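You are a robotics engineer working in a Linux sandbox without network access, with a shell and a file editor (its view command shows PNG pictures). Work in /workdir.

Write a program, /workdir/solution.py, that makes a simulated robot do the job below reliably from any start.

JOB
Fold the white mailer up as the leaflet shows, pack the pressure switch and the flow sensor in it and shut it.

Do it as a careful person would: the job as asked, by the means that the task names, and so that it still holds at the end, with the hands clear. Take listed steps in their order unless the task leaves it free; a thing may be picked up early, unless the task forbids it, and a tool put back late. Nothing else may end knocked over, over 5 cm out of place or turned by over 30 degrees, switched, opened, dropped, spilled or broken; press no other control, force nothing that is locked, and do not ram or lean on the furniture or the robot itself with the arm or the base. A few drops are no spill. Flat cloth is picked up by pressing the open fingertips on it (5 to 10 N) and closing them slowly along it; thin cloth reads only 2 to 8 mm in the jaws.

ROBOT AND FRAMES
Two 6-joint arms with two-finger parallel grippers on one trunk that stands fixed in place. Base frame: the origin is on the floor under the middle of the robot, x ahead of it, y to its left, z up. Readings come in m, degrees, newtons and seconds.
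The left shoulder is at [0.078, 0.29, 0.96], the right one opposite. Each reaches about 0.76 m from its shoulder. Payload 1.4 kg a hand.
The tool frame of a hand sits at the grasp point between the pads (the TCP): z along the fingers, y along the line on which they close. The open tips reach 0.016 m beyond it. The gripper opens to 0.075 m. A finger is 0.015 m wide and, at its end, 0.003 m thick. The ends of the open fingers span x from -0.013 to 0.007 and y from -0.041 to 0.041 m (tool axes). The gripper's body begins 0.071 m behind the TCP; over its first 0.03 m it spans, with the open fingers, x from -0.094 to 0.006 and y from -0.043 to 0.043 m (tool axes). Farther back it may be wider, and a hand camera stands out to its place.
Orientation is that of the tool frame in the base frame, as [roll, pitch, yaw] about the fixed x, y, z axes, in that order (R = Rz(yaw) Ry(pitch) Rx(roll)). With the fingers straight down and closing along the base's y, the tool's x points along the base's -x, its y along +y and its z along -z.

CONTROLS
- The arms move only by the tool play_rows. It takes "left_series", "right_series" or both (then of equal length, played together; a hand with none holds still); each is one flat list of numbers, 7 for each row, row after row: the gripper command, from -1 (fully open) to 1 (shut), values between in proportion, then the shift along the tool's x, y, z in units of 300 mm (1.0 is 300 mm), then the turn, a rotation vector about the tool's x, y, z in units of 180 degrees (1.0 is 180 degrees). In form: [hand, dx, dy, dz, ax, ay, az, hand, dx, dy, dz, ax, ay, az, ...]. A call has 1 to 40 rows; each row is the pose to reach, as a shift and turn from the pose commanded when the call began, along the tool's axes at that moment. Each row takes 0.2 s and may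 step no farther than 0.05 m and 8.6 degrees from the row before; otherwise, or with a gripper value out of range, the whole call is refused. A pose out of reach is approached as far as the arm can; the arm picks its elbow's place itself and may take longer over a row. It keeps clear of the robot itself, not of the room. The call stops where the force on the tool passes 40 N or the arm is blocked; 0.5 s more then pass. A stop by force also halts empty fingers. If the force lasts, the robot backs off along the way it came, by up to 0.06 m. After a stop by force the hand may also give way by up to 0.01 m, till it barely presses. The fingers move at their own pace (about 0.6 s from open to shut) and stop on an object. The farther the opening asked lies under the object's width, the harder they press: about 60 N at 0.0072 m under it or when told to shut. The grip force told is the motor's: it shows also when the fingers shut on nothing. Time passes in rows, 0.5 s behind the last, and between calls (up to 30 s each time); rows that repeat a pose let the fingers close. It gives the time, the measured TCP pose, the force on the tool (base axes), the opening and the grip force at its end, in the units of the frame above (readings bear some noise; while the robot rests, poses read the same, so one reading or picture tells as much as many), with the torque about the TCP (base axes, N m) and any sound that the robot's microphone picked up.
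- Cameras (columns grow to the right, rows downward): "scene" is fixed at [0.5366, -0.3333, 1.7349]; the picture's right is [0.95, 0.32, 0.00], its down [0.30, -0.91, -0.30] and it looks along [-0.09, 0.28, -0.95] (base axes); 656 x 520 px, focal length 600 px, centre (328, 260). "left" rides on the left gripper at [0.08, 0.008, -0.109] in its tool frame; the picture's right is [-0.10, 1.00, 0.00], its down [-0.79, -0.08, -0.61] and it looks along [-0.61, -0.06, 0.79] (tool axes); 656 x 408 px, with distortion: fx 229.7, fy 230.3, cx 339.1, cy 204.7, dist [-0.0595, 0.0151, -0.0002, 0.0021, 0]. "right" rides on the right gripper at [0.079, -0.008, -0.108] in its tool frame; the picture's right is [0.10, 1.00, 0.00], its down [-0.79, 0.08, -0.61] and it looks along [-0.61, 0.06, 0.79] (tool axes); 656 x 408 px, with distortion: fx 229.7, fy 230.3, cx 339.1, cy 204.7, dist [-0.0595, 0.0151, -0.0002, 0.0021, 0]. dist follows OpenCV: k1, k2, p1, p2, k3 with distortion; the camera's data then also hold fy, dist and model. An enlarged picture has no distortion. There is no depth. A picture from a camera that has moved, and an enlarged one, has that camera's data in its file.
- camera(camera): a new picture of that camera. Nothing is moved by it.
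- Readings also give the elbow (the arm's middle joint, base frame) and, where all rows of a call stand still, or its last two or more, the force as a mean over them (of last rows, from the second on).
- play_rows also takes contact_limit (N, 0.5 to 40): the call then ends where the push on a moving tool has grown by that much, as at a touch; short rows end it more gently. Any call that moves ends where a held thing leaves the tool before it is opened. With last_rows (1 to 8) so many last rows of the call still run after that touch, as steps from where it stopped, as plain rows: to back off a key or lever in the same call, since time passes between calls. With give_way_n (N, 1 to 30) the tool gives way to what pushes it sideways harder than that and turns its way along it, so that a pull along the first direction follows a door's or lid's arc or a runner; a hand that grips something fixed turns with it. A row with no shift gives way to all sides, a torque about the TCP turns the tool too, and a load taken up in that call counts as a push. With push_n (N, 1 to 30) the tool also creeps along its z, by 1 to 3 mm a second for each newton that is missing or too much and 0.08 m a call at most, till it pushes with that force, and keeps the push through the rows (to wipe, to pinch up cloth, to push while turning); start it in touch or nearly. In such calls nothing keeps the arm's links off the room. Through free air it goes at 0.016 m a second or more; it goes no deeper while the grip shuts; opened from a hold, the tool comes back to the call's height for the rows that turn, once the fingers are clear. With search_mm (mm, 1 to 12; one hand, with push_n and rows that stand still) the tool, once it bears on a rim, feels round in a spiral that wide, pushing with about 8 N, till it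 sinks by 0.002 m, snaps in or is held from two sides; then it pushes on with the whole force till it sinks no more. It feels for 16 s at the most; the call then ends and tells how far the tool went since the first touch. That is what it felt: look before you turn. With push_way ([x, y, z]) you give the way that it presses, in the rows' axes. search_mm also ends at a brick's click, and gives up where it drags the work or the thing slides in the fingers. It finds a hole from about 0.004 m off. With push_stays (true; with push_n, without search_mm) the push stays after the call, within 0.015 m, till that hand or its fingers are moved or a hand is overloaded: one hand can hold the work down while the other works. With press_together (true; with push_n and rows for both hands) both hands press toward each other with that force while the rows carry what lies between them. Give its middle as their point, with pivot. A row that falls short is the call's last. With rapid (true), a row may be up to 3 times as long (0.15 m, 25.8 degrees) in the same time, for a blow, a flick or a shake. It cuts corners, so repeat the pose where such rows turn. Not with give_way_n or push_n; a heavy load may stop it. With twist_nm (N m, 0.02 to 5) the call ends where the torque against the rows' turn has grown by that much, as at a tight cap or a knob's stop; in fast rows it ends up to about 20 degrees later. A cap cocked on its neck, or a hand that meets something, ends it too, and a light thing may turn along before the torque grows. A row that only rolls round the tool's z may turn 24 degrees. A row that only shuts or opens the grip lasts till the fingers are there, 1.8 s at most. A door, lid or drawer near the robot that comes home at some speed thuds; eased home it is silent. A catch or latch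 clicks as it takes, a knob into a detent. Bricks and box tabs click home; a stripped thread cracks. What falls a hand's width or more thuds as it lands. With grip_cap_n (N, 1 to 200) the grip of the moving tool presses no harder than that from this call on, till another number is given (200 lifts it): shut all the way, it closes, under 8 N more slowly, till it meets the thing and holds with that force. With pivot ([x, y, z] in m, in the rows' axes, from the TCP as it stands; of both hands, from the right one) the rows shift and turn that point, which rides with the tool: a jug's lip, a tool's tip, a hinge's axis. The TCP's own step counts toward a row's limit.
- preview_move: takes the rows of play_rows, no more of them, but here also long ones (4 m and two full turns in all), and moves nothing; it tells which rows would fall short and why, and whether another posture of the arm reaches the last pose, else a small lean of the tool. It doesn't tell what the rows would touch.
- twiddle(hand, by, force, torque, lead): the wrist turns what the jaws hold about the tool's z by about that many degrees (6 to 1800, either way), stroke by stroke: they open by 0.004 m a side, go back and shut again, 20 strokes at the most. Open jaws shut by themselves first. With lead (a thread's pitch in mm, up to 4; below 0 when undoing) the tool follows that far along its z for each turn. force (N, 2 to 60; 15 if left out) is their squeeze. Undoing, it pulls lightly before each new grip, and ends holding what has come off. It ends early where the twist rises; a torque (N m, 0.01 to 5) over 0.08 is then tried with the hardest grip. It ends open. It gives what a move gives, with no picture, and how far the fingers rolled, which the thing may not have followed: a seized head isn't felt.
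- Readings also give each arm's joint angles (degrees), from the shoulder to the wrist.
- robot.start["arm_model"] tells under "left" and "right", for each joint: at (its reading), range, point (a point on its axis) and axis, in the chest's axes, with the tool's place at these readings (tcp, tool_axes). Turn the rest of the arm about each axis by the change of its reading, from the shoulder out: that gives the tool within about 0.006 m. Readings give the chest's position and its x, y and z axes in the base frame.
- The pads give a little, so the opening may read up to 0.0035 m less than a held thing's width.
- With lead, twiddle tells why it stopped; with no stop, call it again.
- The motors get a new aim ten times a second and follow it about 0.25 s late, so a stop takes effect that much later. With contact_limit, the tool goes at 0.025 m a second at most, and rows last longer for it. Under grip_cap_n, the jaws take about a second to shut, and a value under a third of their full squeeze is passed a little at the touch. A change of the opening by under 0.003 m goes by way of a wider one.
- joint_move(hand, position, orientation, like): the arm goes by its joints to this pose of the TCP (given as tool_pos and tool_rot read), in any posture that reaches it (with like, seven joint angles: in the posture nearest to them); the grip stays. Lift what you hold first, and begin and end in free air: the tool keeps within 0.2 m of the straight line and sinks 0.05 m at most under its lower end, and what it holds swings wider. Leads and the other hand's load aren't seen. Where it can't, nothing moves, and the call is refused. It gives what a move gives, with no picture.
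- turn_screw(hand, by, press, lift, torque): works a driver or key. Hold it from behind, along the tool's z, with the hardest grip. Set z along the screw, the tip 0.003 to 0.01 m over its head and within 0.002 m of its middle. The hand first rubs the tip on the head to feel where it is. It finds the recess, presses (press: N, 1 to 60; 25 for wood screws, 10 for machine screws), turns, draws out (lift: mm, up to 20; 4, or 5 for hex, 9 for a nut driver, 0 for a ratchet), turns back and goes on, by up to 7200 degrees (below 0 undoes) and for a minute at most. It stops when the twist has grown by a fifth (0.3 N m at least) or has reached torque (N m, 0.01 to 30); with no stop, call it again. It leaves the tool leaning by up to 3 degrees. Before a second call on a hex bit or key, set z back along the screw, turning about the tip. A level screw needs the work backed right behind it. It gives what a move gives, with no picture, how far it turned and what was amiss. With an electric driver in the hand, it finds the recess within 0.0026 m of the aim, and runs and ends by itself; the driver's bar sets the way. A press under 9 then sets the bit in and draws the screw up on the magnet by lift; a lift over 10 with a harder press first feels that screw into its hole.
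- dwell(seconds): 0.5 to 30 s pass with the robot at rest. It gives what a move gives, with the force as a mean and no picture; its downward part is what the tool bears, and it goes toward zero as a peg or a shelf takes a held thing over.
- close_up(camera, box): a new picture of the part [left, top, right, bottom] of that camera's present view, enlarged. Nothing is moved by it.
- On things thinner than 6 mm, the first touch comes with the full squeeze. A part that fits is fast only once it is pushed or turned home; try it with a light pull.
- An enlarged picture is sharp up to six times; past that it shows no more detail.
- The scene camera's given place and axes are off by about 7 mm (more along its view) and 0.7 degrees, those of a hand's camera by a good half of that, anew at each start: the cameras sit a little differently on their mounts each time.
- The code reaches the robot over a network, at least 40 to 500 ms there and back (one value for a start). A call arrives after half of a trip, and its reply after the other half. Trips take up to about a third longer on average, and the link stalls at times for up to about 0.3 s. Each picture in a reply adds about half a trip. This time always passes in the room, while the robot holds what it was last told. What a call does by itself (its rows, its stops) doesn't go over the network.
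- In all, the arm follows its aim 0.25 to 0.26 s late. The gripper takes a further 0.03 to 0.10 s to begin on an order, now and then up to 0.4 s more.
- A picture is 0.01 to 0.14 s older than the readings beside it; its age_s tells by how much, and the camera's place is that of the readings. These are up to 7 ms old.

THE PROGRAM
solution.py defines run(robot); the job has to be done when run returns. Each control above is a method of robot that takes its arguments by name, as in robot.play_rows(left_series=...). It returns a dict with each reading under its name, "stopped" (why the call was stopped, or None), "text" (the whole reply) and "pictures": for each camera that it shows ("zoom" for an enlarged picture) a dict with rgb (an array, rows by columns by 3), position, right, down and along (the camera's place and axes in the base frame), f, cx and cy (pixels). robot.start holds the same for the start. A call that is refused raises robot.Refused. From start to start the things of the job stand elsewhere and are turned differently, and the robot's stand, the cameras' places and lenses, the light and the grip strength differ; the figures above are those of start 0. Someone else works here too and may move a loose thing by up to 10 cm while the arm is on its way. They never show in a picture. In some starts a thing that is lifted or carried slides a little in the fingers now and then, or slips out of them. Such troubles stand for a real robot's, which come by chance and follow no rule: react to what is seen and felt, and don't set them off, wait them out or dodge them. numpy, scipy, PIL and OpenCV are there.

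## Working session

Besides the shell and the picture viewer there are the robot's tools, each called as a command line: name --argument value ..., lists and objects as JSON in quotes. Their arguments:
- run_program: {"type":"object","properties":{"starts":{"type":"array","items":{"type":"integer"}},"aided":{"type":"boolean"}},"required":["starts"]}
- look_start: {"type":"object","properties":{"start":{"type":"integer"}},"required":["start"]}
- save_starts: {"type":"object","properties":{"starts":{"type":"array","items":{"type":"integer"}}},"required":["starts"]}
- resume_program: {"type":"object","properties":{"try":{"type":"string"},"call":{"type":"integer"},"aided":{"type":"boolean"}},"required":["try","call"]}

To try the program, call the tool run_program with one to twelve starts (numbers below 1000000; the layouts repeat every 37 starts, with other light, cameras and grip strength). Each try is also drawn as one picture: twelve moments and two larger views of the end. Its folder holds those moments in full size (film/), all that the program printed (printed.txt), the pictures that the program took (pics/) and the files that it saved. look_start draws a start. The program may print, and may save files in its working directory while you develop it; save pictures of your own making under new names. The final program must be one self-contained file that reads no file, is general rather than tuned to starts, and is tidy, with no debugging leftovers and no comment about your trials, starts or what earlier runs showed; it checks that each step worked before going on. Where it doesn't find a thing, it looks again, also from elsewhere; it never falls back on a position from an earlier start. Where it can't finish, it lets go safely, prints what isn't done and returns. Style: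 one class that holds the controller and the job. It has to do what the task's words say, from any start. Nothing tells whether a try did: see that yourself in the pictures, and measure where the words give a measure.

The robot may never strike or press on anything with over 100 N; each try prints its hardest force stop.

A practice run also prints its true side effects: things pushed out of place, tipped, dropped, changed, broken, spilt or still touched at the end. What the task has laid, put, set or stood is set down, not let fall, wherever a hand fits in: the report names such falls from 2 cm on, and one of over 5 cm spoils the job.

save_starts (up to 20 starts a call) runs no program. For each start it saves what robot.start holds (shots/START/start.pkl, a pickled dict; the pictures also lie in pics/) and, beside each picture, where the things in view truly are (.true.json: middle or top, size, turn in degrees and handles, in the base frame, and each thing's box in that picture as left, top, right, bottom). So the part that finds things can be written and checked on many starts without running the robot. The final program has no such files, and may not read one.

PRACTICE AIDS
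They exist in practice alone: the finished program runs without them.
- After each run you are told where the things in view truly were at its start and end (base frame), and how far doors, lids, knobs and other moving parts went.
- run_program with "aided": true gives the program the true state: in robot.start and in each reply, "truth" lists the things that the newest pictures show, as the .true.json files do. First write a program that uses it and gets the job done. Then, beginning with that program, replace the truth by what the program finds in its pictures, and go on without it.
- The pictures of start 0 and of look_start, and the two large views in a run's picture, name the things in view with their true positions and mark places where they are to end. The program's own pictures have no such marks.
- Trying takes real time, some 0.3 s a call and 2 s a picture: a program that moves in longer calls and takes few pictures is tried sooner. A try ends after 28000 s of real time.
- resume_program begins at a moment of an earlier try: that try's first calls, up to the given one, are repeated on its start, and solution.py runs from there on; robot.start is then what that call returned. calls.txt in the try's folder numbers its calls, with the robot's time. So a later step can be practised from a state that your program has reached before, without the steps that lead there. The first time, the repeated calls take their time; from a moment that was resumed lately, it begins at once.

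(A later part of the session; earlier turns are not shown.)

```bash
cd /workdir; cat src/g_job.py
```

```text
    # ------------------------------------------------------------ getting the mailer in hand and in place

    def approach(self, act, **doubts):
        """Travels to an act's first move and looks from there, till the mailer is found where it was thought to be."""
        for _ in range(3):
            self.travel(placed(self.frame, act[0]))
            if self.look(act[0].side, **doubts) < 14:
                return
            require(self.fits_here(act) > -0.4, "the mailer has been moved")
        raise Snag("the mailer does not stay in its place")

    def make_ready(self, plan, then=list, **doubts):
        """Brings the held mailer to where there is room for a planned act and for what comes then, and approaches it."""
        for _ in range(3):
            self.bring(plan() + then())
            self.approach(plan(), **doubts)
            if self.fits_here(plan() + then()) > 0.2:
                return

    def slide(self, goal):
        """Slides the flat blank by one stroke toward a goal."""
        detours = self.place + self.chance.random((400, 1)) * (goal - self.place) + self.chance.normal(size=(400, 3)) * (45, 45, 15)
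        corners, _ = route(self.place, goal, lambda places: self.mailer_room(frames_at(places), self.shape), 25, np.array([6, 6, 2]), detours)
        way = next((corner for corner in corners[1:] if norm((corner - self.place) * (1, 1, 3)) > 20), goal) - self.place
        way /= max(1, abs(way[2]) / 55, norm(way[:2]) / 220)
        spots = [spot for spot in SPOTS if spot[1] < 50 or self.shape.get("back", 0) < 12]
        pairs = [pair for pair in itertools.permutations(spots, 2) if 150 < norm(pair[0] - pair[1]) < 260]
        for end, enough in zip(self.place + np.outer((1, 0.5, 0.25), way), (1.2, 0.7, 0.3)):
            act = min((sliding(self.place, end, pair) for pair in pairs), key=lambda act: self.leeway(act, end[None])[2][0])
            if self.leeway(act, end[None])[1][0] > enough:
                break
        else:
            raise Snag("there is no room to slide the blank")
        self.gather(act[1])
        if self.look(*HANDS) < 14:
            self.perform(act, end, feel=True)
            self.look(*HANDS, doubt=14)

    def slide_for(self, act):
        """Slides the flat blank till there is room for an act."""
        for attempt in range(9):
            goal, leeway = self.station(act)
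            if self.fits_here(act) > min(leeway - 0.15, 1) - 0.1 * attempt or norm((goal - self.place) * (1, 1, 3)) < 12:
                return
            self.slide(goal)
        raise Snag("the blank could not be slid to where there is room")

    def take(self, side, hold):
        """Pinches the card, and then lets the other hand go."""
        if not self.holders:
            self.park(-side)
        self.approach(taking(hold(side, self.shape)))
        self.holders.add(side)
        self.perform(taking(hold(side, self.shape)))
        require(0.8 < self.opening(side) < 11, "the jaws missed the card")
        self.leave(-side)

    def leave(self, side):
        if side in self.holders:
            self.holders.remove(side)
            self.perform(leaving(self.hold(side)))

    def take_any(self):
        leeways = {(side, hold): self.fits_here(taking(hold(side, self.shape))) for side, hold in self.holds()}
        require(max(leeways.values(), default=-1) > -0.6, "the mailer lies where no hand can take it")
        self.take(*max(leeways, key=leeways.get))

    def carry_to(self, goal):
        (side,) = self.holders
        self.park(-side)
        self.perform(carrying(self.hold(side)), goal)
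        require(self.opening(side) > 0.8, "the mailer has slipped out of the jaws")

    def carry_for(self, act, **terms):
        """The holding hand takes the mailer to where there is most room for an act; if the way is barred, first into the open."""
        hold = self.hold(*self.holders)
        goal, leeway = self.station(carrying(hold) + taking(hold) + act, **terms)
        if leeway < 0.7:
            best, at_best = self.station([{}] + taking(hold) + act, **terms)
            if at_best > leeway + 0.5:
                self.carry_to(self.station(carrying(hold), drawback=lambda places: norm((places - best) * (1, 1, 2), axis=1) / 150)[0])
                goal, leeway = self.station(carrying(hold) + taking(hold) + act, **terms)
        require(leeway > -0.9, "there is no room to work")
        self.carry_to(goal)

    def bring(self, act):
        if self.fits_here([{}, self.hold(*self.holders)] + act) < 1.2:
            self.carry_for(act)

    def get_hold(self, side, hold):
        """Gets the mailer into a hand; if it is out of that hand's reach, the other one brings it."""
        def act(side, hold):
            return taking(hold(side, self.shape))

        if side in self.holders and apart(self.hold(side).hand, hold(side, self.shape).hand)[0] < 25:
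            return
        if not self.holders and self.fits_here(act(side, hold)) < 0.3:
            self.take_any()
        if -side in self.holders:
            self.bring(act(side, hold) + leaving(self.hold(-side)))
        elif self.fits_here(act(side, hold)) < 0.3:
            self.bring(act(side, hold))
        self.leave(side)
        self.take(side, hold)

    def holds(self):
        """The holds that the mailer offers as it is."""
        def offered(side):
            return {lid_hold: self.angle("back") > 30 and self.angle(("wing", side)) < 20,
                    tuck_hold: self.angle("tuck") > 35 and self.angle(("wing", side)) >= 20,
                    front_hold: self.angle("front") > 55 and self.angle("lid") < 15,
                    wall_hold: self.is_locked(side) and self.angle("lid") < 15}

        return [(side, hold) for side in HANDS for hold, there in offered(side).items() if there]

    # ------------------------------------------------------------ the job

    def get_under_front(self):
        """Pries the front wall off the bench and gets a finger of the right hand under it."""
        self.slide_for(FIRST_FOLDS)
        self.gather((PRY_DOWN[0], UNDER_FRONT[0]))
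        self.approach(FIRST_FOLDS[1:])
        self.travel(placed(self.frame, UNDER_FRONT[0]))
        self.perform(PRY_DOWN + UNDER_FRONT[:2], feel=True)
        self.perform(PRY_UP, grip=14)
        lifted = self.opening(LEFT) > 52 or self.angle("front") > 7
        if lifted:
            self.perform(UNDER_FRONT[2:], grip=14)
        self.perform(PRY_OFF)
        require(lifted, "the finger slipped off the front wall's edge")

    def fold_front(self):
        """On the way, the back wall gets its first crease: it is pinned down while the floor is raised."""
        if self.angle("front") > 62 and self.angle("back") > 22:
            return
        self.get_under_front()
        if self.angle("back") > 22:
            self.begin(PIN_FLOOR, feel=True)
        else:
            self.begin(PIN_BACK + RAISE_FLOOR, feel=True)
            self.perform(PIN_BACK[-3:0:-1] + LAY_FLOOR, feel=True)
        self.look(RIGHT, unsure=["back"])
        require(self.angle("back") > 22, "the back wall did not come up")
        self.perform(RAISE_FRONT + OFF_FRONT + PIN_FLOOR[-3::-1])
        self.look(*HANDS, unsure=["front"])
        require(self.angle("front") > 58, "the front wall does not stand")

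    def fold_back(self):
        self.get_hold(LEFT, ear_hold)
        self.park(RIGHT)
        act = raising_back(self.shape["back"])
        self.perform(act, self.station(act + leaving(act[-2]) + taking(lid_hold(LEFT, act[-1])))[0])
        self.leave(LEFT)
        self.look(LEFT, doubt=12, unsure=["back"])
        require(self.shape["back"] > 55, "the back wall does not stand")

    def steady(self, side, act, back):
        """Holds the mailer by its lid where there is room for the other hand's act."""
        self.get_hold(side, lid_hold)
        self.bring(standing_back(side, back) + act)
        self.perform(standing_back(side, back))
        self.approach(act)

    def fold_ears(self, side):
        back_ear, front_ear = ("back ear", side), ("front ear", side)
        for _ in range(3):
            self.steady(-side, folding_back_ear(side, {"back": 80}) + folding_front_ear(side, self.shape), 80)
            if self.angle(back_ear) < 60:
                self.perform(folding_back_ear(side, self.shape))
                self.look(side, doubt=8, unsure=[back_ear])
            self.perform([steadying(-side, self.shape["back"] + self.shape["lid"] / 2)] + folding_front_ear(side, self.shape))
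            self.look(side, unsure=[back_ear, front_ear])
            if self.angle(back_ear) > 50 and self.angle(front_ear) > 70:
                return
        raise Snag("an ear does not stay in")

    def crease_side(self, side):
        self.steady(-side, creasing_side(side, steadying(-side, 80)), 80)
        self.perform(creasing_side(side, self.hold(-side)))
        self.look(side, unsure=[("outer", side)])
        require(self.shape["outer", side] > 30, "the side wall did not come up")

    def square_up(self, side):
        """Gets both ears of a side into that hand's jaws, with the front and back walls upright."""
        def turning():
            return taking(slant_front_hold(-side, self.shape)) + squaring_front(-side, self.shape["front"])

        self.steady(-side, gathering_ears(side) + pinching_ears(side, self.pinch_at) + [backed(steadying(-side, 87), 75, 32)] + turning(), 84)
        self.perform(gathering_ears(side))
        self.look(side)
        self.perform(pinching_ears(side, self.pinch_at))
        self.check_pinch(1.55 < self.opening(side) < 5, 3, "the jaws missed the ears")
        self.holders.add(side)
        self.perform([self.hold(side)] * 2, grip=4)
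        self.leave(-side)
        self.approach(turning(), unsure=["front"])
        self.perform(turning())
        self.perform(easing_walls(self.hold(side)), grip=5)
        self.perform([self.hold(side)] * 3)
        self.perform(leaving(slant_front_hold(-side, self.shape)))
        self.look(-side, unsure=["front", "back"])
        self.check_pinch(self.angle("back") > 82, 3, "the back wall does not stay upright")
        self.check_pinch(self.angle("front") > 82, -3, "the front wall does not stay upright")

    def check_pinch(self, condition, remedy, trouble):
        """If an ear is not held, the next pinch is shifted toward it."""
        if not condition:
            self.pinch_at = np.clip(self.pinch_at + remedy, 0, 12)
            raise Snag(trouble)

    def lock_side(self, side):
        self.bring(rolling(side, self.shape) + clamping(side))
        self.perform([led(self.hold(-side), press=8)])
        self.approach(rolling(side, self.shape))
        clicks = self.clicks
        try:
            self.perform(rolling(side, self.shape))
            require(self.hand(side)[2, 3] < self.moves[side].hand[2, 3] + 14, "the inner wall does not go down")
            for press, grip in itertools.product((21, 25, 28), (200, 12, 7.5, 4)):
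                if self.clicks == clicks:
                    self.perform(clamping(side) * (grip == 200) + locking(side, press), grip=grip)
            self.perform(locking(side, 0), grip=12)
            self.perform(off_side(side))
        finally:
            angles = (90, 80, 100) if self.clicks > clicks else (45, 48, 50)
            self.shape.update(zip(itertools.product(("outer", "top", "inner"), [side]), angles))
        require(self.is_locked(side), "the tab did not click home")

    def is_locked(self, side):
        return min(self.angle(("outer", side)), self.angle(("inner", side))) > 80

    def first_side(self):
        if not self.is_locked(RIGHT):
            self.square_up(LEFT)
            self.lock_side(RIGHT)

    def second_side(self):
        if not self.is_locked(LEFT):
            self.get_hold(RIGHT, wall_hold)
            self.lock_side(LEFT)

    def on_tray(self, point):
        tray = self.things[TRAY]
        return (2 * np.abs(carry(inv(tray.frame), point)) < tray.size)[:2].all()

    def in_mailer(self, item):
        return (np.abs(carry(inv(self.frame), self.things[item].frame[:3, 3])[:2]) < (80, 52)).all()

    def spot(self, item, camera, reach):
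        """Seeks an item with a camera, within reach of where it was last seen; notes where it is and tells whether it was found."""
        near = self.things.get(item, self.things[TRAY]).frame[:3, 3] * (1, 1, 0)
        roughly = find_block(self.shot(camera).view, item, near, reach)
        for guess in ([roughly.frame[:3, 3] * (1, 1, 0)] if roughly else []) + [near]:
            block = find_block(self.shot(camera, guess + CORNERS * (75, 75, 25)).view, item, guess, 70, 4.0 * self.on_tray(guess))
            if block:
                self.things[item] = block
                return True
        return False

    def seek(self, item):
        """Finds an item with the scene camera or else, from a few places, with the hands' cameras."""
        if self.spot(item, SCENE, 500):
            return
        for side in HANDS:
            self.leave(side)
        self.park_both()
        if self.spot(item, SCENE, 500):
            return
        last = self.things.get(item, self.things[TRAY]).frame[:3, 3]
        for side, target in itertools.product((RIGHT, LEFT), (last, (last + self.frame[:3, 3]) / 2, self.frame[:3, 3])):
            with contextlib.suppress(Snag):
                self.travel(self.vantage(side, target))
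            found = self.spot(item, side, 500) or self.spot(item, SCENE, 500)
            self.park(side)
            if found:
                return
        raise Snag(f"the {item} was not found")

    def fetcher(self, item):
        """The hand that is to fetch an item."""
        point = self.things[item].frame[:3, 3]
        return LEFT if point[1] > 50 and reach_to(RIGHT, point) > 590 else RIGHT

    def best_grasp(self, item, mind_mailer=True):
        """The handiest grasp of an item where it lies, or None."""
        leeway = self.hand_leeway(self.fetcher(item), self.things[item].frame @ GRASPS.hand, item, mind_mailer)
        best = np.argmin(GRASPS.awkward + 30 * np.maximum(0.7 - leeway, 0) ** 2 + 99 * (leeway < 0))
        return Grasp(*(column[best] for column in GRASPS)) if leeway[best] >= 0 else None

    def grasp_for(self, item):
        grasp = self.best_grasp(item)
        require(grasp, f"the {item} cannot be grasped where it lies")
        return grasp

    def way_nearer(self, item):
        """The moves that draw an item toward the shoulder, on the tray past its middle; if it can, the finger reaches over the far edge."""
        side, block, tray = self.fetcher(item), self.things[item], self.things[TRAY]
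        top = carry(block.frame, block.size[2] * Z)
        inward = leaning(outward(side, top), -90)
        way = (tray.frame[:3, 3] - top) * (1, 1, 0) + 32 * inward if self.on_tray(top) else 50 * inward
        edge = -way / np.max(2 * np.abs(way @ block.frame[:3, :3]) / block.size)
        acts = [drawing(side, top + share * (edge - 12 * inward), way) for share in np.linspace(1, 0, 9)]
        return next((act for act in acts if joint_room(true_joints(side, act[2].hand, self.faults[side])).min() > 3), acts[-1])

    def is_far(self, item):
        """Whether an item is awkward to grasp for lying far off, and has a free way to come nearer."""
        grasp, moves, start = self.best_grasp(item, False), self.way_nearer(item), self.things[item].frame[:2, 3]
        goal = start + (moves[-1].hand - moves[0].hand)[:2, 3]
        free = all(norm(block.frame[:2, 3] - goal) > 60 for name, block in self.things.items() if name in ITEMS and name != item)
        now, then = (reach_to(moves[0].side, point) for point in (start, goal))
        return now > max(600, then + 20) and not self.in_mailer(item) and (not grasp or (grasp.awkward > 3.2 and free))

    def clear_way(self, items):
        """Puts the mailer where it can be packed, out of the way of the hand that fetches the items and with its front toward them."""
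        def fetching(item):
            grasp = self.best_grasp(item, False)
            return picking(self.fetcher(item), self.things[item].frame @ grasp.hand, JAWS)[:3] if grasp else self.way_nearer(item)

        balls = np.array([hull(move.side, solve(move.side, move.hand), JAWS) for item in items for move in fetching(item)])
        arm, radii = cKDTree(balls.reshape(-1, 3)), np.r_[np.tile(np.maximum(BALL_RADII, 25), len(balls)), 0]

        def room(places):
            distance, nearest = arm.query(carry(frames_at(places), outline_points(self.shape, 45)), distance_upper_bound=110)
            return (distance - radii[nearest]).min(1)

        def averted(places):
            u, v, _ = carry(inv(frames_at(places)), self.things[items[0]].frame[:3, 3]).T
            return np.maximum(atan(v, np.abs(u)), 0) / 60

        here, act = self.place[None], [{}] + [beat for u in BAYS for beat in stowing(self.fetcher(items[0]), u)]
        if room(here)[0] < 20 or self.fits_here(act) < 0.6 or (self.holders and (room(here)[0] < 45 or averted(here)[0] > 0.4)):
            if not self.holders:
                self.take_any()
            self.carry_for(act, places=STATIONS[::3][room(STATIONS[::3]) > 55], together=False, drawback=averted)
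        for side in HANDS:
            self.leave(side)
        self.park(-self.fetcher(items[0]))

    def pick(self, item):
        """Makes sure from close by that an item is still in its place, and lifts it."""
        side = self.fetcher(item)
        if self.is_far(item):
            self.travel(self.way_nearer(item)[0])
            self.go(self.way_nearer(item))
            self.park(side)
            self.seek(item)
        side, block = self.fetcher(item), self.things[item]
        self.travel(picking(side, block.frame @ self.grasp_for(item).hand, JAWS)[0])
        require(self.spot(item, side, 130), f"the {item} is gone from its place")
        along, across, _ = carry(inv(block.frame), self.things[item].frame[:3, 3])
        require(np.hypot(along, across) < 22, f"the {item} has been moved")
        self.things[item] = block._replace(frame=block.frame @ pose((0.2 * along, 0.8 * across, 0)))
        grasp = self.grasp_for(item)
        self.last_pick = picking(side, self.things[item].frame @ grasp.hand, grasp.opening)
        self.travel(self.last_pick[0])
        self.go(self.last_pick[:3])
        self.go(self.last_pick[3:-1])
        if self.opening(side) > block.size[1] + 2.5:
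            self.go(self.last_pick[2:3] * 3 + self.last_pick[1::-1])
            raise Snag(f"the {item} sat askew in the jaws")
        self.lifted.add(item)
        self.go(self.last_pick[-1:])
        require(self.laden(side), f"the jaws missed the {item}")
        del self.things[item]
        return side, grasp

    def note_if_packed(self, item):
        """An item that was just seen counts as packed if it lies in the mailer, clear of the lid's flaps and of the other bay."""
        block = self.things[item]
        u, v, _ = carry(inv(self.frame) @ block.frame, CORNERS * block.size).T
        if np.abs(u).max() < 60 and -44 < v.min() and v.max() < 54 and (self.packed or min(u.max(), -u.min()) < 8):
            self.packed[item] = u.mean()
            del self.things[item]

    def pack_next(self):
        """Packs the nearer of the items that are not packed yet. One that has fallen into the mailer is taken up and set down anew."""
        count, items = len(self.packed), [item for item in ITEMS if item not in self.packed]
        for side in set(HANDS) - self.holders:
            self.park(side)
        for item in items:
            self.seek(item)
            if item not in self.lifted or not self.best_grasp(item):
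                self.note_if_packed(item)
        if len(self.packed) > count or not items:
            return
        items.sort(key=lambda item: (not self.in_mailer(item), reach_to(RIGHT, self.things[item].frame[:3, 3])))
        if not self.in_mailer(items[0]):
            self.clear_way([item for item in items if self.fetcher(item) == self.fetcher(items[0])])
        self.stow(items[0], *self.pick(items[0]))

    def stow(self, item, side, grasp):
        bay = next((np.clip(u - 54 * np.sign(u), -36, 36) for u in self.packed.values()), BAYS[0])
        act, slipped = stowing(side, bay, grasp, self.opening(side)), f"the {item} has slipped out of the jaws"
        self.approach(act)
        require(self.laden(side), slipped)
        self.perform(act[:2])
        self.perform(act[2:3], grip=7)
        require(self.laden(side), slipped)
        self.perform(act[3:], grip=7)
        self.lifted.remove(item)
        self.things[item] = Block(self.frame @ lying(bay, 0, 90), BLOCKS[item], 0)
        if self.spot(item, side, 100):
            self.note_if_packed(item)
        if item not in self.packed:
            self.park(side)
            self.seek(item)
            self.note_if_packed(item)
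        require(item in self.packed, f"the {item} does not lie well in the mailer")

    def fold_tuck(self):
        self.get_hold(LEFT, lid_hold)
        self.make_ready(lambda: swinging_tuck(self.shape))
        self.perform(swinging_tuck(self.shape))
        self.look(RIGHT, unsure=["tuck"])
        require(self.angle("tuck") > 35, "the tuck did not fold over")

    def fold_wing(self, side, then):
        """Folds a wing flat on the lid and keeps hold of both."""
        def act():
            swing = swinging_wing(side, self.shape, self.hold(-side)) if self.angle(("wing", side)) < 38 else []
            return swing + flattening_wing(side, self.shape, self.hold(-side))

        self.make_ready(act, then)
        self.perform(act())
        self.holders.add(side)
        require(3.5 < self.opening(side) < 10, "the wing did not fold over")

    def fold_wings(self):
        """Ends with the lid half down, its right wing inside the box and its left wing in the left hand."""
        if min(self.angle(("wing", side)) for side in HANDS) > 75:
            self.gather(flattening_wings(self.shape)[0])
            require(self.look(*HANDS) < 14, "the mailer has been moved")
            self.perform(flattening_wings(self.shape))
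            self.holders.update(HANDS)
            require(all(3.5 < self.opening(side) < 10 for side in HANDS), "the jaws missed the wings")
        else:
            self.get_hold(LEFT, lid_hold if self.angle(("wing", LEFT)) < 20 else tuck_hold)
            self.fold_wing(RIGHT, lambda: [backed(self.hold(LEFT), 75, 32)])
            self.leave(LEFT)
            self.fold_wing(LEFT, lambda: tilting_lid(self.shape) + off_wing(RIGHT, {**self.shape, **tilting_lid(self.shape)[-2]}))
        self.perform(tilting_lid(self.shape))
        self.holders.remove(RIGHT)
        self.perform(off_wing(RIGHT, self.shape))

    def shut_lid(self):
        def acts():
            hold, lowered = self.hold(LEFT), {**self.shape, "lid": 68}
            return folding_tuck(hold, self.shape), lowering_lid(hold, self.shape), shutting(led(hold, refold("lid", self.shape, lid=68)), lowered)

        self.fold_wings()
        self.make_ready(lambda: sum(acts(), []), unsure=["tuck"])
        for act in acts():
            self.perform(act)
        self.holders.remove(LEFT)
        self.inspect(["lid"])
        require(self.angle("lid") > 85, "the lid does not stay shut")

    def steps(self):
        """Each step's words, its method, and the creases that may stand anyhow if it is broken off."""
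        walls = ["front", "back"]
        steps = [("find the mailer", self.survey, None),
                 ("make room", lambda: self.slide_for(FIRST_FOLDS), []),
                 ("fold the front wall up", self.fold_front, walls),
                 ("fold the back wall up", self.fold_back, walls)]
        for side in (RIGHT, LEFT):
            ears = [("front ear", side), ("back ear", side)]
            steps += [(f"fold the {HANDS[side]} ears in", partial(self.fold_ears, side), walls + ears),
                      (f"raise the {HANDS[side]} wall", partial(self.crease_side, side), walls + ears + [("outer", side)])]
        return steps + [("roll and lock the right wall", self.first_side, walls + [("inner", RIGHT)]),
                        ("roll and lock the left wall", self.second_side, [("inner", LEFT)]),
                        ("pack the first item", self.pack_next, []),
                        ("pack the second item", self.pack_next, []),
                        ("fold the tuck over", self.fold_tuck, ["tuck"]),
                        ("fold the wings in and shut the lid", self.shut_lid, ["lid", "tuck", ("wing", LEFT), ("wing", RIGHT)])]

    def let_go(self):
        """Puts a held item back where it was taken, and draws both hands out of the mailer."""
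        if self.last_pick and self.laden(side := self.last_pick[0].side):
            self.go([Move(side, pose(max(0, 90 - self.hand(side)[2, 3]) * Z) @ self.hand(side))])
            self.travel(self.last_pick[-1])
            self.go(self.last_pick[-1:1:-2] + self.last_pick[2:3] * 2 + self.last_pick[1::-1])
        card = cKDTree(card_points(self.shape))
        for side in sorted(HANDS, key=self.holders.__contains__):
            if card.query(self.hand(side)[:3, 3])[0] < 45:
                move = Move(side, self.hand(side), min(self.opening(side) + 18, JAWS) * (self.opening(side) > 0.8))
                for away in (backed(move, 100, move.opening), backed(move, 70, move.opening), led(move, pose(60 * Z))):
                    with contextlib.suppress(Snag):
                        self.go([move, move, away])
                        break
        self.holders.clear()

    def inspect(self, unsure):
        """Looks at the mailer afresh with all three cameras, the hands well clear of it."""
        self.park_both()
        views = []
        for side in HANDS:
            with contextlib.suppress(Snag):
                self.travel(self.vantage(side, carry(self.frame, (0, 20, 40))))
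                views.append(self.shot(side).view)
            self.park(side)
        self.make_out(views + [self.shot(SCENE, card_points(self.shape)).view], 20, unsure)

    def do_job(self):
        steps = self.steps()
        for number, (words, step, creases) in enumerate(steps):
            for attempt in range(5):
                try:
                    if attempt and creases is not None:
                        self.let_go()
                        self.inspect(creases)
                    step()
                    break
                except (Snag, self.robot.Refused, ValueError, LookupError) as snag:
                    print(f"Trying to {words}: {snag}.")
            else:
                with contextlib.suppress(Snag):
                    self.let_go()
                    self.park_both()
                print("Not done: " + "; ".join(step[0] for step in steps[number:]) + ".")
                return
        print("The mailer is folded, packed and shut.")


def run(robot):
    MailerPacker(robot).do_job()
```

```bash
cd /workdir; cat src/f_class.py
```

```text
# ---------------------------------------------------------------- the controller and the job

Shot = namedtuple("Shot", "camera joints mount view flat pixel")


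class Snag(Exception):
    """A step did not go as it should."""


def require(condition, trouble):
    if not condition:
        raise Snag(trouble)


def row_count(a, b, pace):
    """How many rows it takes to get gently from one move to another, by at most pace mm a row."""
    swing = np.abs(solve(a.side, a.hand) - solve(b.side, b.hand))[:5].max()
    return int(max(*np.divide(apart(a.hand, b.hand), (pace, 8.2)), norm(a.force - b.force) / 4.1, 2 * swing / pace)) + 1


def true_camera(camera, joints, mount, faults):
    if camera == SCENE:
        return mount @ nudge(faults)
    return true_hand(camera, joints, faults) @ mount @ nudge(faults[6:12])


class MailerPacker:
    """Drives both arms and does the job."""

    def __init__(self, robot):
        self.robot, self.reading = robot, robot.start
        self.orders = {side: self.read_hand(side) for side in HANDS}
        self.faults, self.moves = {}, {}
        self.forget_faults()
        self.adrift, self.holders, self.lift = set(HANDS), set(), dict.fromkeys(HANDS, 0)
        self.shape, self.things, self.bench = {"x": 380, "y": 0, "yaw": 0}, {}, None
        self.clicks, self.pinch_at = 0, 6
        self.packed, self.lifted, self.last_pick = {}, set(), None
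        self.chance = np.random.default_rng(0)

    # ------------------------------------------------------------ moving

    @property
    def place(self):
        return np.array([self.shape[key] for key in PLACE[:3]], float)

    @property
    def frame(self):
        return lying(*self.place)

    def angle(self, crease):
        return self.shape.get(crease, 0)

    def read_hand(self, side):
        rotation = Rotation.from_euler("xyz", self.reading[HANDS[side] + "_tool_rot"], degrees=True).as_matrix()
        return pose(1e3 * np.array(self.reading[HANDS[side] + "_tool_pos"]) - BENCH * Z, rotation) @ pose(TIP * Z)

    def hand(self, side):
        return true_hand(side, solve(side, self.read_hand(side)), self.faults[side])

    def forget_faults(self):
        self.faults = {camera: np.zeros(len(spread)) for camera, spread in FAULT_SPREAD.items()}
        self.moves = {side: Move(side, self.hand(side), self.opening(side)) for side in HANDS}

    def opening(self, side):
        return 1e3 * self.reading[HANDS[side] + "_opening"]

    def laden(self, side):
        """Whether a hand has one of the items in its jaws."""
        return self.moves[side].opening == 0 and self.opening(side) > 14

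    def balls(self, side):
        return hull(side, solve(side, self.hand(side)), self.opening(side))

    def hold(self, side):
        """A hand's last move, in the mailer's frame."""
        return placed(inv(self.frame), self.moves[side])

    def rest_as_read(self, side):
        """Rows count from the last pose ordered, which is not known after a stop; this orders the pose that the hand has got to."""
        hand, self.orders[side] = HANDS[side], self.read_hand(side)
        self.adrift.add(side)
        with contextlib.suppress(self.robot.Refused):
            self.reading = self.robot.joint_move(hand=hand, position=self.reading[hand + "_tool_pos"],
                                                 orientation=self.reading[hand + "_tool_rot"], like=self.reading[hand + "_joint angles"])
            if not self.reading["stopped"]:
                self.adrift.remove(side)

    def play(self, rows, grip):
        """Plays rows of {side: (pose as the motors read it, opening)}."""
        for _ in range(len(rows) // 40 + 9):
            batch, series = rows[:40], {}
            for side in rows[0]:
                steps = inv(self.orders[side] @ pose(-TIP * Z)) @ np.array([row[side][0] for row in batch]) @ pose(-TIP * Z)
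                jaws = np.clip([1 - 2 * row[side][1] / JAWS for row in batch], -1, 1)
                numbers = np.column_stack([jaws, steps[:, :3, 3] / 300, Rotation.from_matrix(steps[:, :3, :3]).as_rotvec() / np.pi])
                series[HANDS[side] + "_series"] = numbers.ravel().tolist()
            try:
                self.reading = self.robot.play_rows(**series, grip_cap_n=grip)
            except self.robot.Refused as refusal:
                raise Snag(f"a move was refused ({refusal})") from refusal
            self.clicks += "click" in str(self.reading.get("heard"))
            stopped, short = self.reading["stopped"] or "", re.findall(r"short by ([\d.]+) m and ([\d.]+) deg", self.reading["text"])
            harmless = not stopped or "left the tool" in stopped
            self.orders.update({side: order for side, (order, _) in batch[-1].items()})
            for side in (batch[0] if harmless else HANDS) if stopped or short else []:
                self.rest_as_read(side)
            require(harmless, stopped)
            require(all(float(way) < 0.012 and float(angle) < 8 for way, angle in short), "an arm could not follow")
            last = int((re.findall(r"row (\d+)", stopped or self.reading["text"]) or [1])[0])
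            done = np.clip(last, 1, len(batch)) - bool(stopped) if stopped or short else len(batch)
            rows = self.in_short_rows(rows[done:])
            if not rows:
                return
        raise Snag("a move was stopped again and again")

    def in_short_rows(self, rows):
        short, last = [], dict(self.orders)
        for row in rows:
            ends = {side: (last[side] @ pose(-TIP * Z), order @ pose(-TIP * Z)) for side, (order, _) in row.items()}
            count = int(max(max(np.divide(apart(*pair), (47, 8.4))) for pair in ends.values())) + 1
            parts = {side: between(*pair, np.arange(1, count + 1) / count) @ pose(TIP * Z) for side, pair in ends.items()}
            short += [{side: (parts[side][k], row[side][1]) for side in row} for k in range(count)]
            last.update({side: order for side, (order, _) in row.items()})
        return short

    def go(self, beats, pace=14, grip=200):
        """Makes moves given in the world frame."""
        moves, rows = dict(self.moves), []
        sides = {move.side for beat in beats for move in moves_of(beat)}
        for beat in beats:
            before, moves = moves, {**moves, **{move.side: move for move in moves_of(beat)}}
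            pairs = [(before[side], moves[side]) for side in sides]
            count = max(row_count(a, b, pace) for a, b in pairs)
            shares, orders = np.arange(1, count + 1) / count, {}
            for a, b in pairs:
                joints = true_joints(a.side, pose(self.lift[a.side] * Z) @ between(a.hand, b.hand, shares), self.faults[a.side])
                require((joints > JOINT_RANGE[:, 0] - (3, 3, -12, 3, 3, 3)).all() and (joints < JOINT_RANGE[:, 1] + 3).all(), "a place is out of reach")
                pushes = np.outer(1 - shares, np.r_[a.force, a.moment]) + np.outer(shares, np.r_[b.force, b.moment])
                orders[a.side] = chain(a.side, joints + strain(a.side, joints, pushes))[0]
            rows += [{side: (orders[side][k], moves[side].opening) for side in sides} for k in range(count)]
        try:
            self.play(self.in_short_rows(rows), grip)
        except Snag:
            self.moves = {side: Move(side, self.hand(side), self.opening(side) * (self.opening(side) > 10)) for side in HANDS}
            raise
        self.moves = moves

    def bear(self, beats):
        """Makes moves that press on the bench, where the arms are stiff: after each, the force read corrects the hand's height."""
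        done = 0
        for count, beat in enumerate(beats, 1):
            pressing = [move for move in beat if move.force[2] < -10]
            if pressing or count == len(beats):
                self.go(beats[done:count])
                done = count
            for move in pressing:
                excess = self.reading[HANDS[move.side] + "_ft_force"][2] + move.force[2] - 2
                self.lift[move.side] = np.clip(self.lift[move.side] + excess / 4, -5, 8)

    def perform(self, act, goal=None, feel=False, **manner):
        """Does an act on the mailer, which may take it to another place, and notes what becomes of it."""
        start, shape, beats = self.place, dict(self.shape), []
        for beat in act:
            if isinstance(beat, dict):
                shape.update(beat)
            elif isinstance(beat, float):
                shape.update(zip(PLACE, start + beat * (goal - start)))
            else:
                beats.append([placed(lying(*(shape[key] for key in PLACE[:3])), move) for move in moves_of(beat)])
        (self.bear if feel else self.go)(beats, **manner)
        self.shape = shape

    def travel(self, move):
        """Takes a hand through free air to a move given in the world frame, round all that is in the way; an item is carried low."""
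        side, faults, self.lift[move.side] = move.side, self.faults[move.side], 0
        start, goal = (true_joints(side, m.hand, faults) for m in (self.moves[side], move))
        card, other, radii = cKDTree(card_points(self.shape)), self.balls(-side), BALL_RADII.copy()
        radii[0] += 38 * self.laden(side)

        def room(joints):
            balls = hull(side, solve(side, true_hand(side, joints, faults)), move.opening)
            near = np.minimum(card.query(balls, distance_upper_bound=70)[0], balls[..., 2]) - radii
            low = np.maximum(10, 35 - balls[:, 0, 2] / 10 * self.laden(side))
            return np.min([near.min(1), self.things_room(balls, radii), arms_room(balls, other), own_room(balls),
                           22 + 4 * joint_room(joints).min(1), low], 0)

        spread = self.chance.normal(size=(300, 6)) * self.chance.uniform(0.2, 1.5, (300, 1)) * (18, 14, 18, 22, 22, 10)
        on_the_way = start + self.chance.random((300, 1)) * (goal - start)
        shifted = pose(self.chance.normal((0, 0, 50), 60, (300, 3))) @ chain(side, on_the_way)[0]
        detours = np.vstack([on_the_way + spread - (0, 8, 0, 0, 0, 0), solve(side, shifted)])
        corners, lack = route(start, goal, room, 22, np.array([1.5, 1.5, 2, 3, 4, 8]), detours)
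        require(lack < 16, f"the {HANDS[side]} arm has no free way")
        hands = true_hand(side, np.vstack([line(a, b, 0.25) for a, b in zip(corners, corners[1:])]), faults)
        effort = np.cumsum(np.max(np.divide(apart(hands[:-1], hands[1:]), [[38], [7.3]]), 0))
        rows = np.searchsorted(effort, np.linspace(0, effort[-1], int(effort[-1]) + 2)[1:-1])
        openings = [max(move.opening, self.moves[side].opening)] * 2 + [move.opening] * len(rows)
        self.go([Move(side, hand, opening) for hand, opening in zip(hands[rows], openings)] + [move], pace=45)
        if side in self.adrift:
            self.rest_as_read(side)
            self.go([move])

    def begin(self, act, **manner):
        """Travels to an act's first move and does the rest of it."""
        self.travel(placed(self.frame, act[0]))
        if act[1:]:
            self.perform(act[1:], **manner)

    def gather(self, moves):
        """Takes both free hands to their moves, given in the mailer's frame."""
        def room(move):
            return arms_room(hull(move.side, solve(move.side, move.hand), move.opening), self.balls(-move.side))

        first, second = sorted((placed(self.frame, move) for move in moves), key=room, reverse=True)
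        if min(room(first), arms_room(*map(self.balls, HANDS))) < 15:
            self.park_both()
        self.travel(first)
        self.travel(second)

    def park(self, side):
        parked = true_hand(side, PARKED, self.faults[side])
        if apart(parked, self.moves[side].hand)[0] > 20:
            self.travel(Move(side, parked))

    def park_both(self):
        with contextlib.suppress(Snag):
            self.park(RIGHT)
        self.park(LEFT)
        self.park(RIGHT)

    # ------------------------------------------------------------ finding room

    def bench_room(self, points):
        """How far points lie inside the part of the bench that things were seen to lie on."""
        return -(points[..., :2] @ self.bench[:, :2].T + self.bench[:, 2]).max(-1)

    def things_room(self, points, radii=0):
        return (np.min([body_room(points)] + [block_room(block, points) + 3 for block in self.things.values()], 0) - radii).min(-1)

    def mailer_room(self, frames, shape):
        on_bench = self.bench_room(carry(frames, PANELS["floor"].outline)).min(-1) + 25
        outline = np.maximum(outline_points(shape, 20), (-np.inf, -np.inf, 7))
        return np.minimum(self.things_room(carry(frames, outline)), on_bench)

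    def leeway(self, act, goals, together=True):
        """For each goal of the mailer: an act's least leeway in joint ranges and clearances (1 is enough), and how cramped it is in all."""
        least, cramp, alive = np.full(len(goals), 9.0), np.zeros(len(goals)), np.arange(len(goals))

        def note(leeway):
            least[alive] = np.minimum(least[alive], leeway)
            cramp[alive] += np.exp(-2 * np.maximum(leeway, -30))

        def scenes():
            frames, done = frames_at(goals), {}
            for beat in act:
                if isinstance(beat, float):
                    frames, done = frames_at(self.place + beat * (goals - self.place)), {}
                elif isinstance(beat, dict):
                    yield frames, beat
                elif any(m.side not in done or max(np.divide(apart(m.hand, done[m.side].hand), (15, 6))) > 1 for m in moves_of(beat)):
                    done.update({move.side: move for move in moves_of(beat)})
                    yield frames, moves_of(beat)

        for frames, beat in scenes():
            for move in [] if isinstance(beat, dict) else beat:
                faults = self.faults[move.side]
                note(joint_room(solve(move.side, inv(shoulder_seat(faults)) @ frames[alive] @ move.hand) - faults[:6]).min(1) / 6)
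                alive = alive[least[alive] >= min(-1.5, least[alive].max() - 1)]
        shape, arms = self.shape, {}
        for frames, beat in scenes():
            if isinstance(beat, dict):
                shape = {**shape, **beat}
                note(self.mailer_room(frames[alive], shape) / 12)
                alive = alive[least[alive] >= min(-1.5, least[alive].max() - 1)]
        alive = alive[np.argsort(cramp[alive])[:2000]]
        alive = alive[::len(alive) // 700 + 1]
        for frames, beat in scenes():
            for move in [] if isinstance(beat, dict) else beat:
                arms[move.side] = hull(move.side, solve(move.side, frames[alive] @ move.hand), move.opening)
                note((self.things_room(arms[move.side], BALL_RADII) - 4) / 10)
            if together and len(arms) == 2 and not isinstance(beat, dict):
                note((arms_room(arms[LEFT], arms[RIGHT]) - 4) / 10)
        return goals[alive], least[alive], cramp[alive]

    def hand_leeway(self, side, hands, item, mind_mailer):
        """A hand's leeway (1 is enough) at each of these poses on an item."""
        moves = picking(side, hands, 55)
        least = joint_room(true_joints(side, np.array([move.hand for move in moves[:3] + moves[-1:]]), self.faults[side])).min((0, 2)) / 6
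        alive = np.flatnonzero(least > 0)
        balls = hull(side, solve(side, hands[alive]), moves[0].opening)
        rooms = [block_room(block, balls) for name, block in self.things.items() if name not in (item, TRAY)]
        rooms += [body_room(balls)] + mind_mailer * [cKDTree(card_points(self.shape)).query(balls, distance_upper_bound=70)[0]]
        below = np.minimum(balls[..., 2], block_room(self.things[TRAY], balls)) - BALL_RADII
        least[alive] = np.min([least[alive], (np.min(rooms, 0) - BALL_RADII).min(1) / 10, below[:, FINGERS:].min(1) / 8], 0)
        return least

    def fits_here(self, act):
        return self.leeway(act, self.place[None])[1][0]

    def station(self, act, places=STATIONS, together=True, drawback=lambda places: 0):
        """The best place for the mailer in an act, and the act's leeway there."""
        goals, least, cramp = self.leeway(act, places, together)
        best = np.argmin(cramp + drawback(goals) + norm((goals - self.place) * (1, 1, 2), axis=1) / 1500)
        return goals[best], least[best]

    # ------------------------------------------------------------ looking

    def shot(self, camera, around=None):
        """A picture from a camera; given points, it is enlarged around them."""
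        if around is None:
            picture = self.robot.camera(camera=CAMERAS[camera])["pictures"][CAMERAS[camera]]
        else:
            scene = self.robot.start["pictures"]["scene"]
            whole = make_view(scene, camera_pose(scene) @ nudge(self.faults[SCENE]), None) if camera == SCENE else self.shot(camera).view
            at, size = pixels(whole, around), np.array(whole.tone.shape[::-1])
            half = size / 2 * np.clip(1.1 * (np.ptp(at, axis=0) / size).max() + 0.05, 0.2, 0.9)
            middle = np.clip((at.min(0) + at.max(0)) / 2, half, size - half)
            picture = self.robot.close_up(camera=CAMERAS[camera], box=np.r_[middle - half, middle + half].astype(int).tolist())["pictures"]["zoom"]
        joints, mount = None, camera_pose(picture)
        if camera != SCENE:
            joints, mount = solve(camera, self.read_hand(camera)), inv(self.read_hand(camera)) @ mount
        eye = true_camera(camera, joints, mount, self.faults[camera])
        balls = np.vstack([np.column_stack([self.balls(side), BALL_RADII]) for side in HANDS])
        return Shot(camera, joints, mount, make_view(picture, eye, balls[norm(balls[:, :3] - eye[:3, 3], axis=1) > 50]), None, None)

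    def look(self, *sides, doubt=5, unsure=()):
        """Looks where the mailer is and how its creases stand, with these hands' cameras and the scene's.

        The creases named in unsure are sought over their whole range.
        """
        views = [self.shot(side).view for side in sides] + [self.shot(SCENE, card_points(self.shape)).view]
        return self.make_out(views, doubt, unsure)

    def make_out(self, views, doubt, unsure):
        def spread(shape, doubt):
            return {"x": doubt, "y": doubt, "yaw": doubt / 2, "z": 1, **play_of(shape)}

        def gauged(sight):
            shape = dict(sight.shape)
            for name in unsure:
                angles = [shape.get(name, 0), *(range(0, 100, 2) if name in ("front", "back", "lid") else range(0, 130, 4))]
                shape[name] = max(angles, key=lambda angle: (matches(sight.views, {**shape, name: angle}, 3)[0] - 0.5).sum())
            return fit(sight.views, shape, spread(shape, 3))

        sight = gauged(fit(views, self.shape, spread(self.shape, doubt)))
        for view in views[:-1] + [None] if sight.agreement < 0.68 else []:
            found = find_mailer(view or self.shot(SCENE).view, self.shape, play_of(self.shape), 150).shape
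            sight = max(sight, gauged(fit(views, found, spread(found, 4))), key=lambda s: s.count * s.agreement)
        require(sight.agreement > 0.55, "the mailer could not be made out")
        before = self.place
        self.shape = {**sight.shape, "z": 0, "yaw": before[2] + wrap(sight.shape["yaw"] - before[2])}
        return norm((self.place - before) * (1, 1, 1.5))

    def vantage(self, side, target):
        """A steep view of a point from a place that the hand can well get to."""
        moves = [viewpoint(side, target, outward(side, target) + heading, lean, distance)
                 for lean, distance, heading in itertools.product(range(15, 70, 10), (380, 460, 560), (0, -25, 25))]
        return moves[np.argmax(np.minimum(self.view_leeway(side, moves), 1))]

    def view_leeway(self, side, moves):
        joints = solve(side, np.array([move.hand for move in moves]))
        balls = hull(side, joints)
        room = np.minimum(self.things_room(balls, BALL_RADII), arms_room(balls, self.balls(-side)))
        return np.min([joint_room(joints).min(1) / 4, room / 45, own_room(balls) / 35], 0)

    def calibration_views(self, side):
        """Views of the blank from postures as unlike each other as may be."""
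        moves = []
        for heading, lean, distance, roll, x, y in self.chance.uniform((-45, 0, 270, -65, -25, 15), (45, 60, 360, 65, 25, 65), (600, 6)):
            target = carry(self.frame, (x, y, 0))
            moves.append(viewpoint(side, target, outward(side, target) + heading, lean, distance, roll))
        joints = solve(side, np.array([move.hand for move in moves]))
        good = np.flatnonzero(self.view_leeway(side, moves) > 1)
        require(len(good) > 8, "there is no room to look at the blank")
        chosen = [good[norm(joints[good] - joints[good].mean(0), axis=1).argmin()]]
        while len(chosen) < 8:
            chosen.append(good[norm((joints[good, None] - joints[chosen]) * (1, 1, 1, 1, 1, 0.6), axis=2).min(1).argmax()])
        return [moves[k] for k in chosen[:1] + sorted(chosen[1:], key=lambda k: joints[k, 5])]

    def calibrate(self, shots):
        """Finds the faults of arms and cameras, and the blank's place, that make all shots of the flat blank agree; tells whether there are such."""
        spread = np.concatenate(list(FAULT_SPREAD.values()))

        def unpack(numbers):
            return dict(zip(FAULT_SPREAD, np.split(numbers[3:] * spread, (15, 30))))

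        def misses(numbers):
            faults, blank = unpack(numbers), lying(*numbers[:3])
            eyes = [true_camera(s.camera, s.joints, s.mount, faults[s.camera]) for s in shots]
            return [pixels(s.view._replace(pose=eye), carry(blank, s.flat)) - s.pixel for s, eye in zip(shots, eyes)]

        first = np.r_[self.place, np.concatenate(list(self.faults.values())) / spread]
        best = least_squares(lambda numbers: np.r_[0.7 * np.vstack(misses(numbers)).ravel(), numbers[3:]], first, loss="soft_l1", f_scale=2).x
        agree = np.abs(best[3:]).max() < 4.5 and all(np.median(norm(miss, axis=1)) < 3 for miss in misses(best))
        if agree:
            self.faults, self.shape = unpack(best), dict(zip(PLACE, best[:3]))
        return agree

    def blank_in(self, shot, reach, swing=180):
        """A shot with the blank's edges marked in it, as a list of one; or an empty list."""
        lean = 0.7 if shot.camera == SCENE else 3.5
        sight = find_mailer(shot.view, self.shape, {"z": 12, "tip": lean, "roll": lean}, reach, swing)
        sight = fit([shot.view], sight.shape, {"x": 4, "y": 4, "yaw": 2, "z": 6, "tip": lean / 2, "roll": lean / 2})
        edges = visible_edges(shot.view, sight.shape)
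        seen = np.flatnonzero(matches([shot.view], sight.shape)[0] > 0.5)[::12]
        return [shot._replace(flat=edges.flat[seen], pixel=edges.pixel[seen])] if sight.agreement > 0.7 and sight.count > 120 else []

    def survey(self):
        """Finds the blank and what stands around it, and measures the arms and cameras against the blank."""
        self.forget_faults()
        self.park_both()
        shots = self.blank_in(self.shot(SCENE), 360)
        for side in [] if shots else HANDS:
            self.travel(viewpoint(side, np.array([400., 0, 0]), 40 * side, 30, 480))
            shots += self.blank_in(self.shot(side), 360)
            self.park(side)
        require(shots, "the mailer was not found")
        self.shape = fit_blank(shots[0])
        self.find_surroundings()
        shots = self.blank_in(self.shot(SCENE, card_points(self.shape)), 60, 24) or shots
        for side in HANDS:
            for move in self.calibration_views(side):
                with contextlib.suppress(Snag):
                    self.travel(move)
                    more = shots + self.blank_in(self.shot(side), 100, 24)
                    shots = more if self.calibrate(more) else shots
            self.park(side)
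            require(sum(shot.camera == side for shot in shots) >= 5, f"the {HANDS[side]} camera did not make the blank out")
        require(self.look() < 4, "the pictures of the blank do not agree")
        self.find_surroundings()

    def find_surroundings(self):
        self.things.pop(TRAY, None)
        found = {}
        for camera in (SCENE, RIGHT, LEFT):
            if camera != SCENE:
                self.travel(viewpoint(camera, np.array([560., 60, 0]), 30 * camera, 45, 560))
            view = self.shot(camera).view
            found = {LEAFLET: found.get(LEAFLET) or find_leaflet(view, self.place[:2]),
                     TRAY: found.get(TRAY) or find_block(view, TRAY, self.place, 700, 0)}
            self.things.update({name: block for name, block in found.items() if block})
            if camera != SCENE:
                self.park(camera)
            if all(found.values()):
                break
        require(all(found.values()), "the tray or the leaflet was not found")
        tray, leaflet = (carry(found[name].frame, CORNERS * found[name].size) for name in (TRAY, LEAFLET))
        self.bench = ConvexHull(np.vstack([card_points(self.shape), tray, leaflet])[:, :2]).equations
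        view = self.shot(SCENE, tray).view
        self.things.update({item: block for item in ITEMS for block in [find_block(view, item, tray.mean(0), 150)] if block})
```

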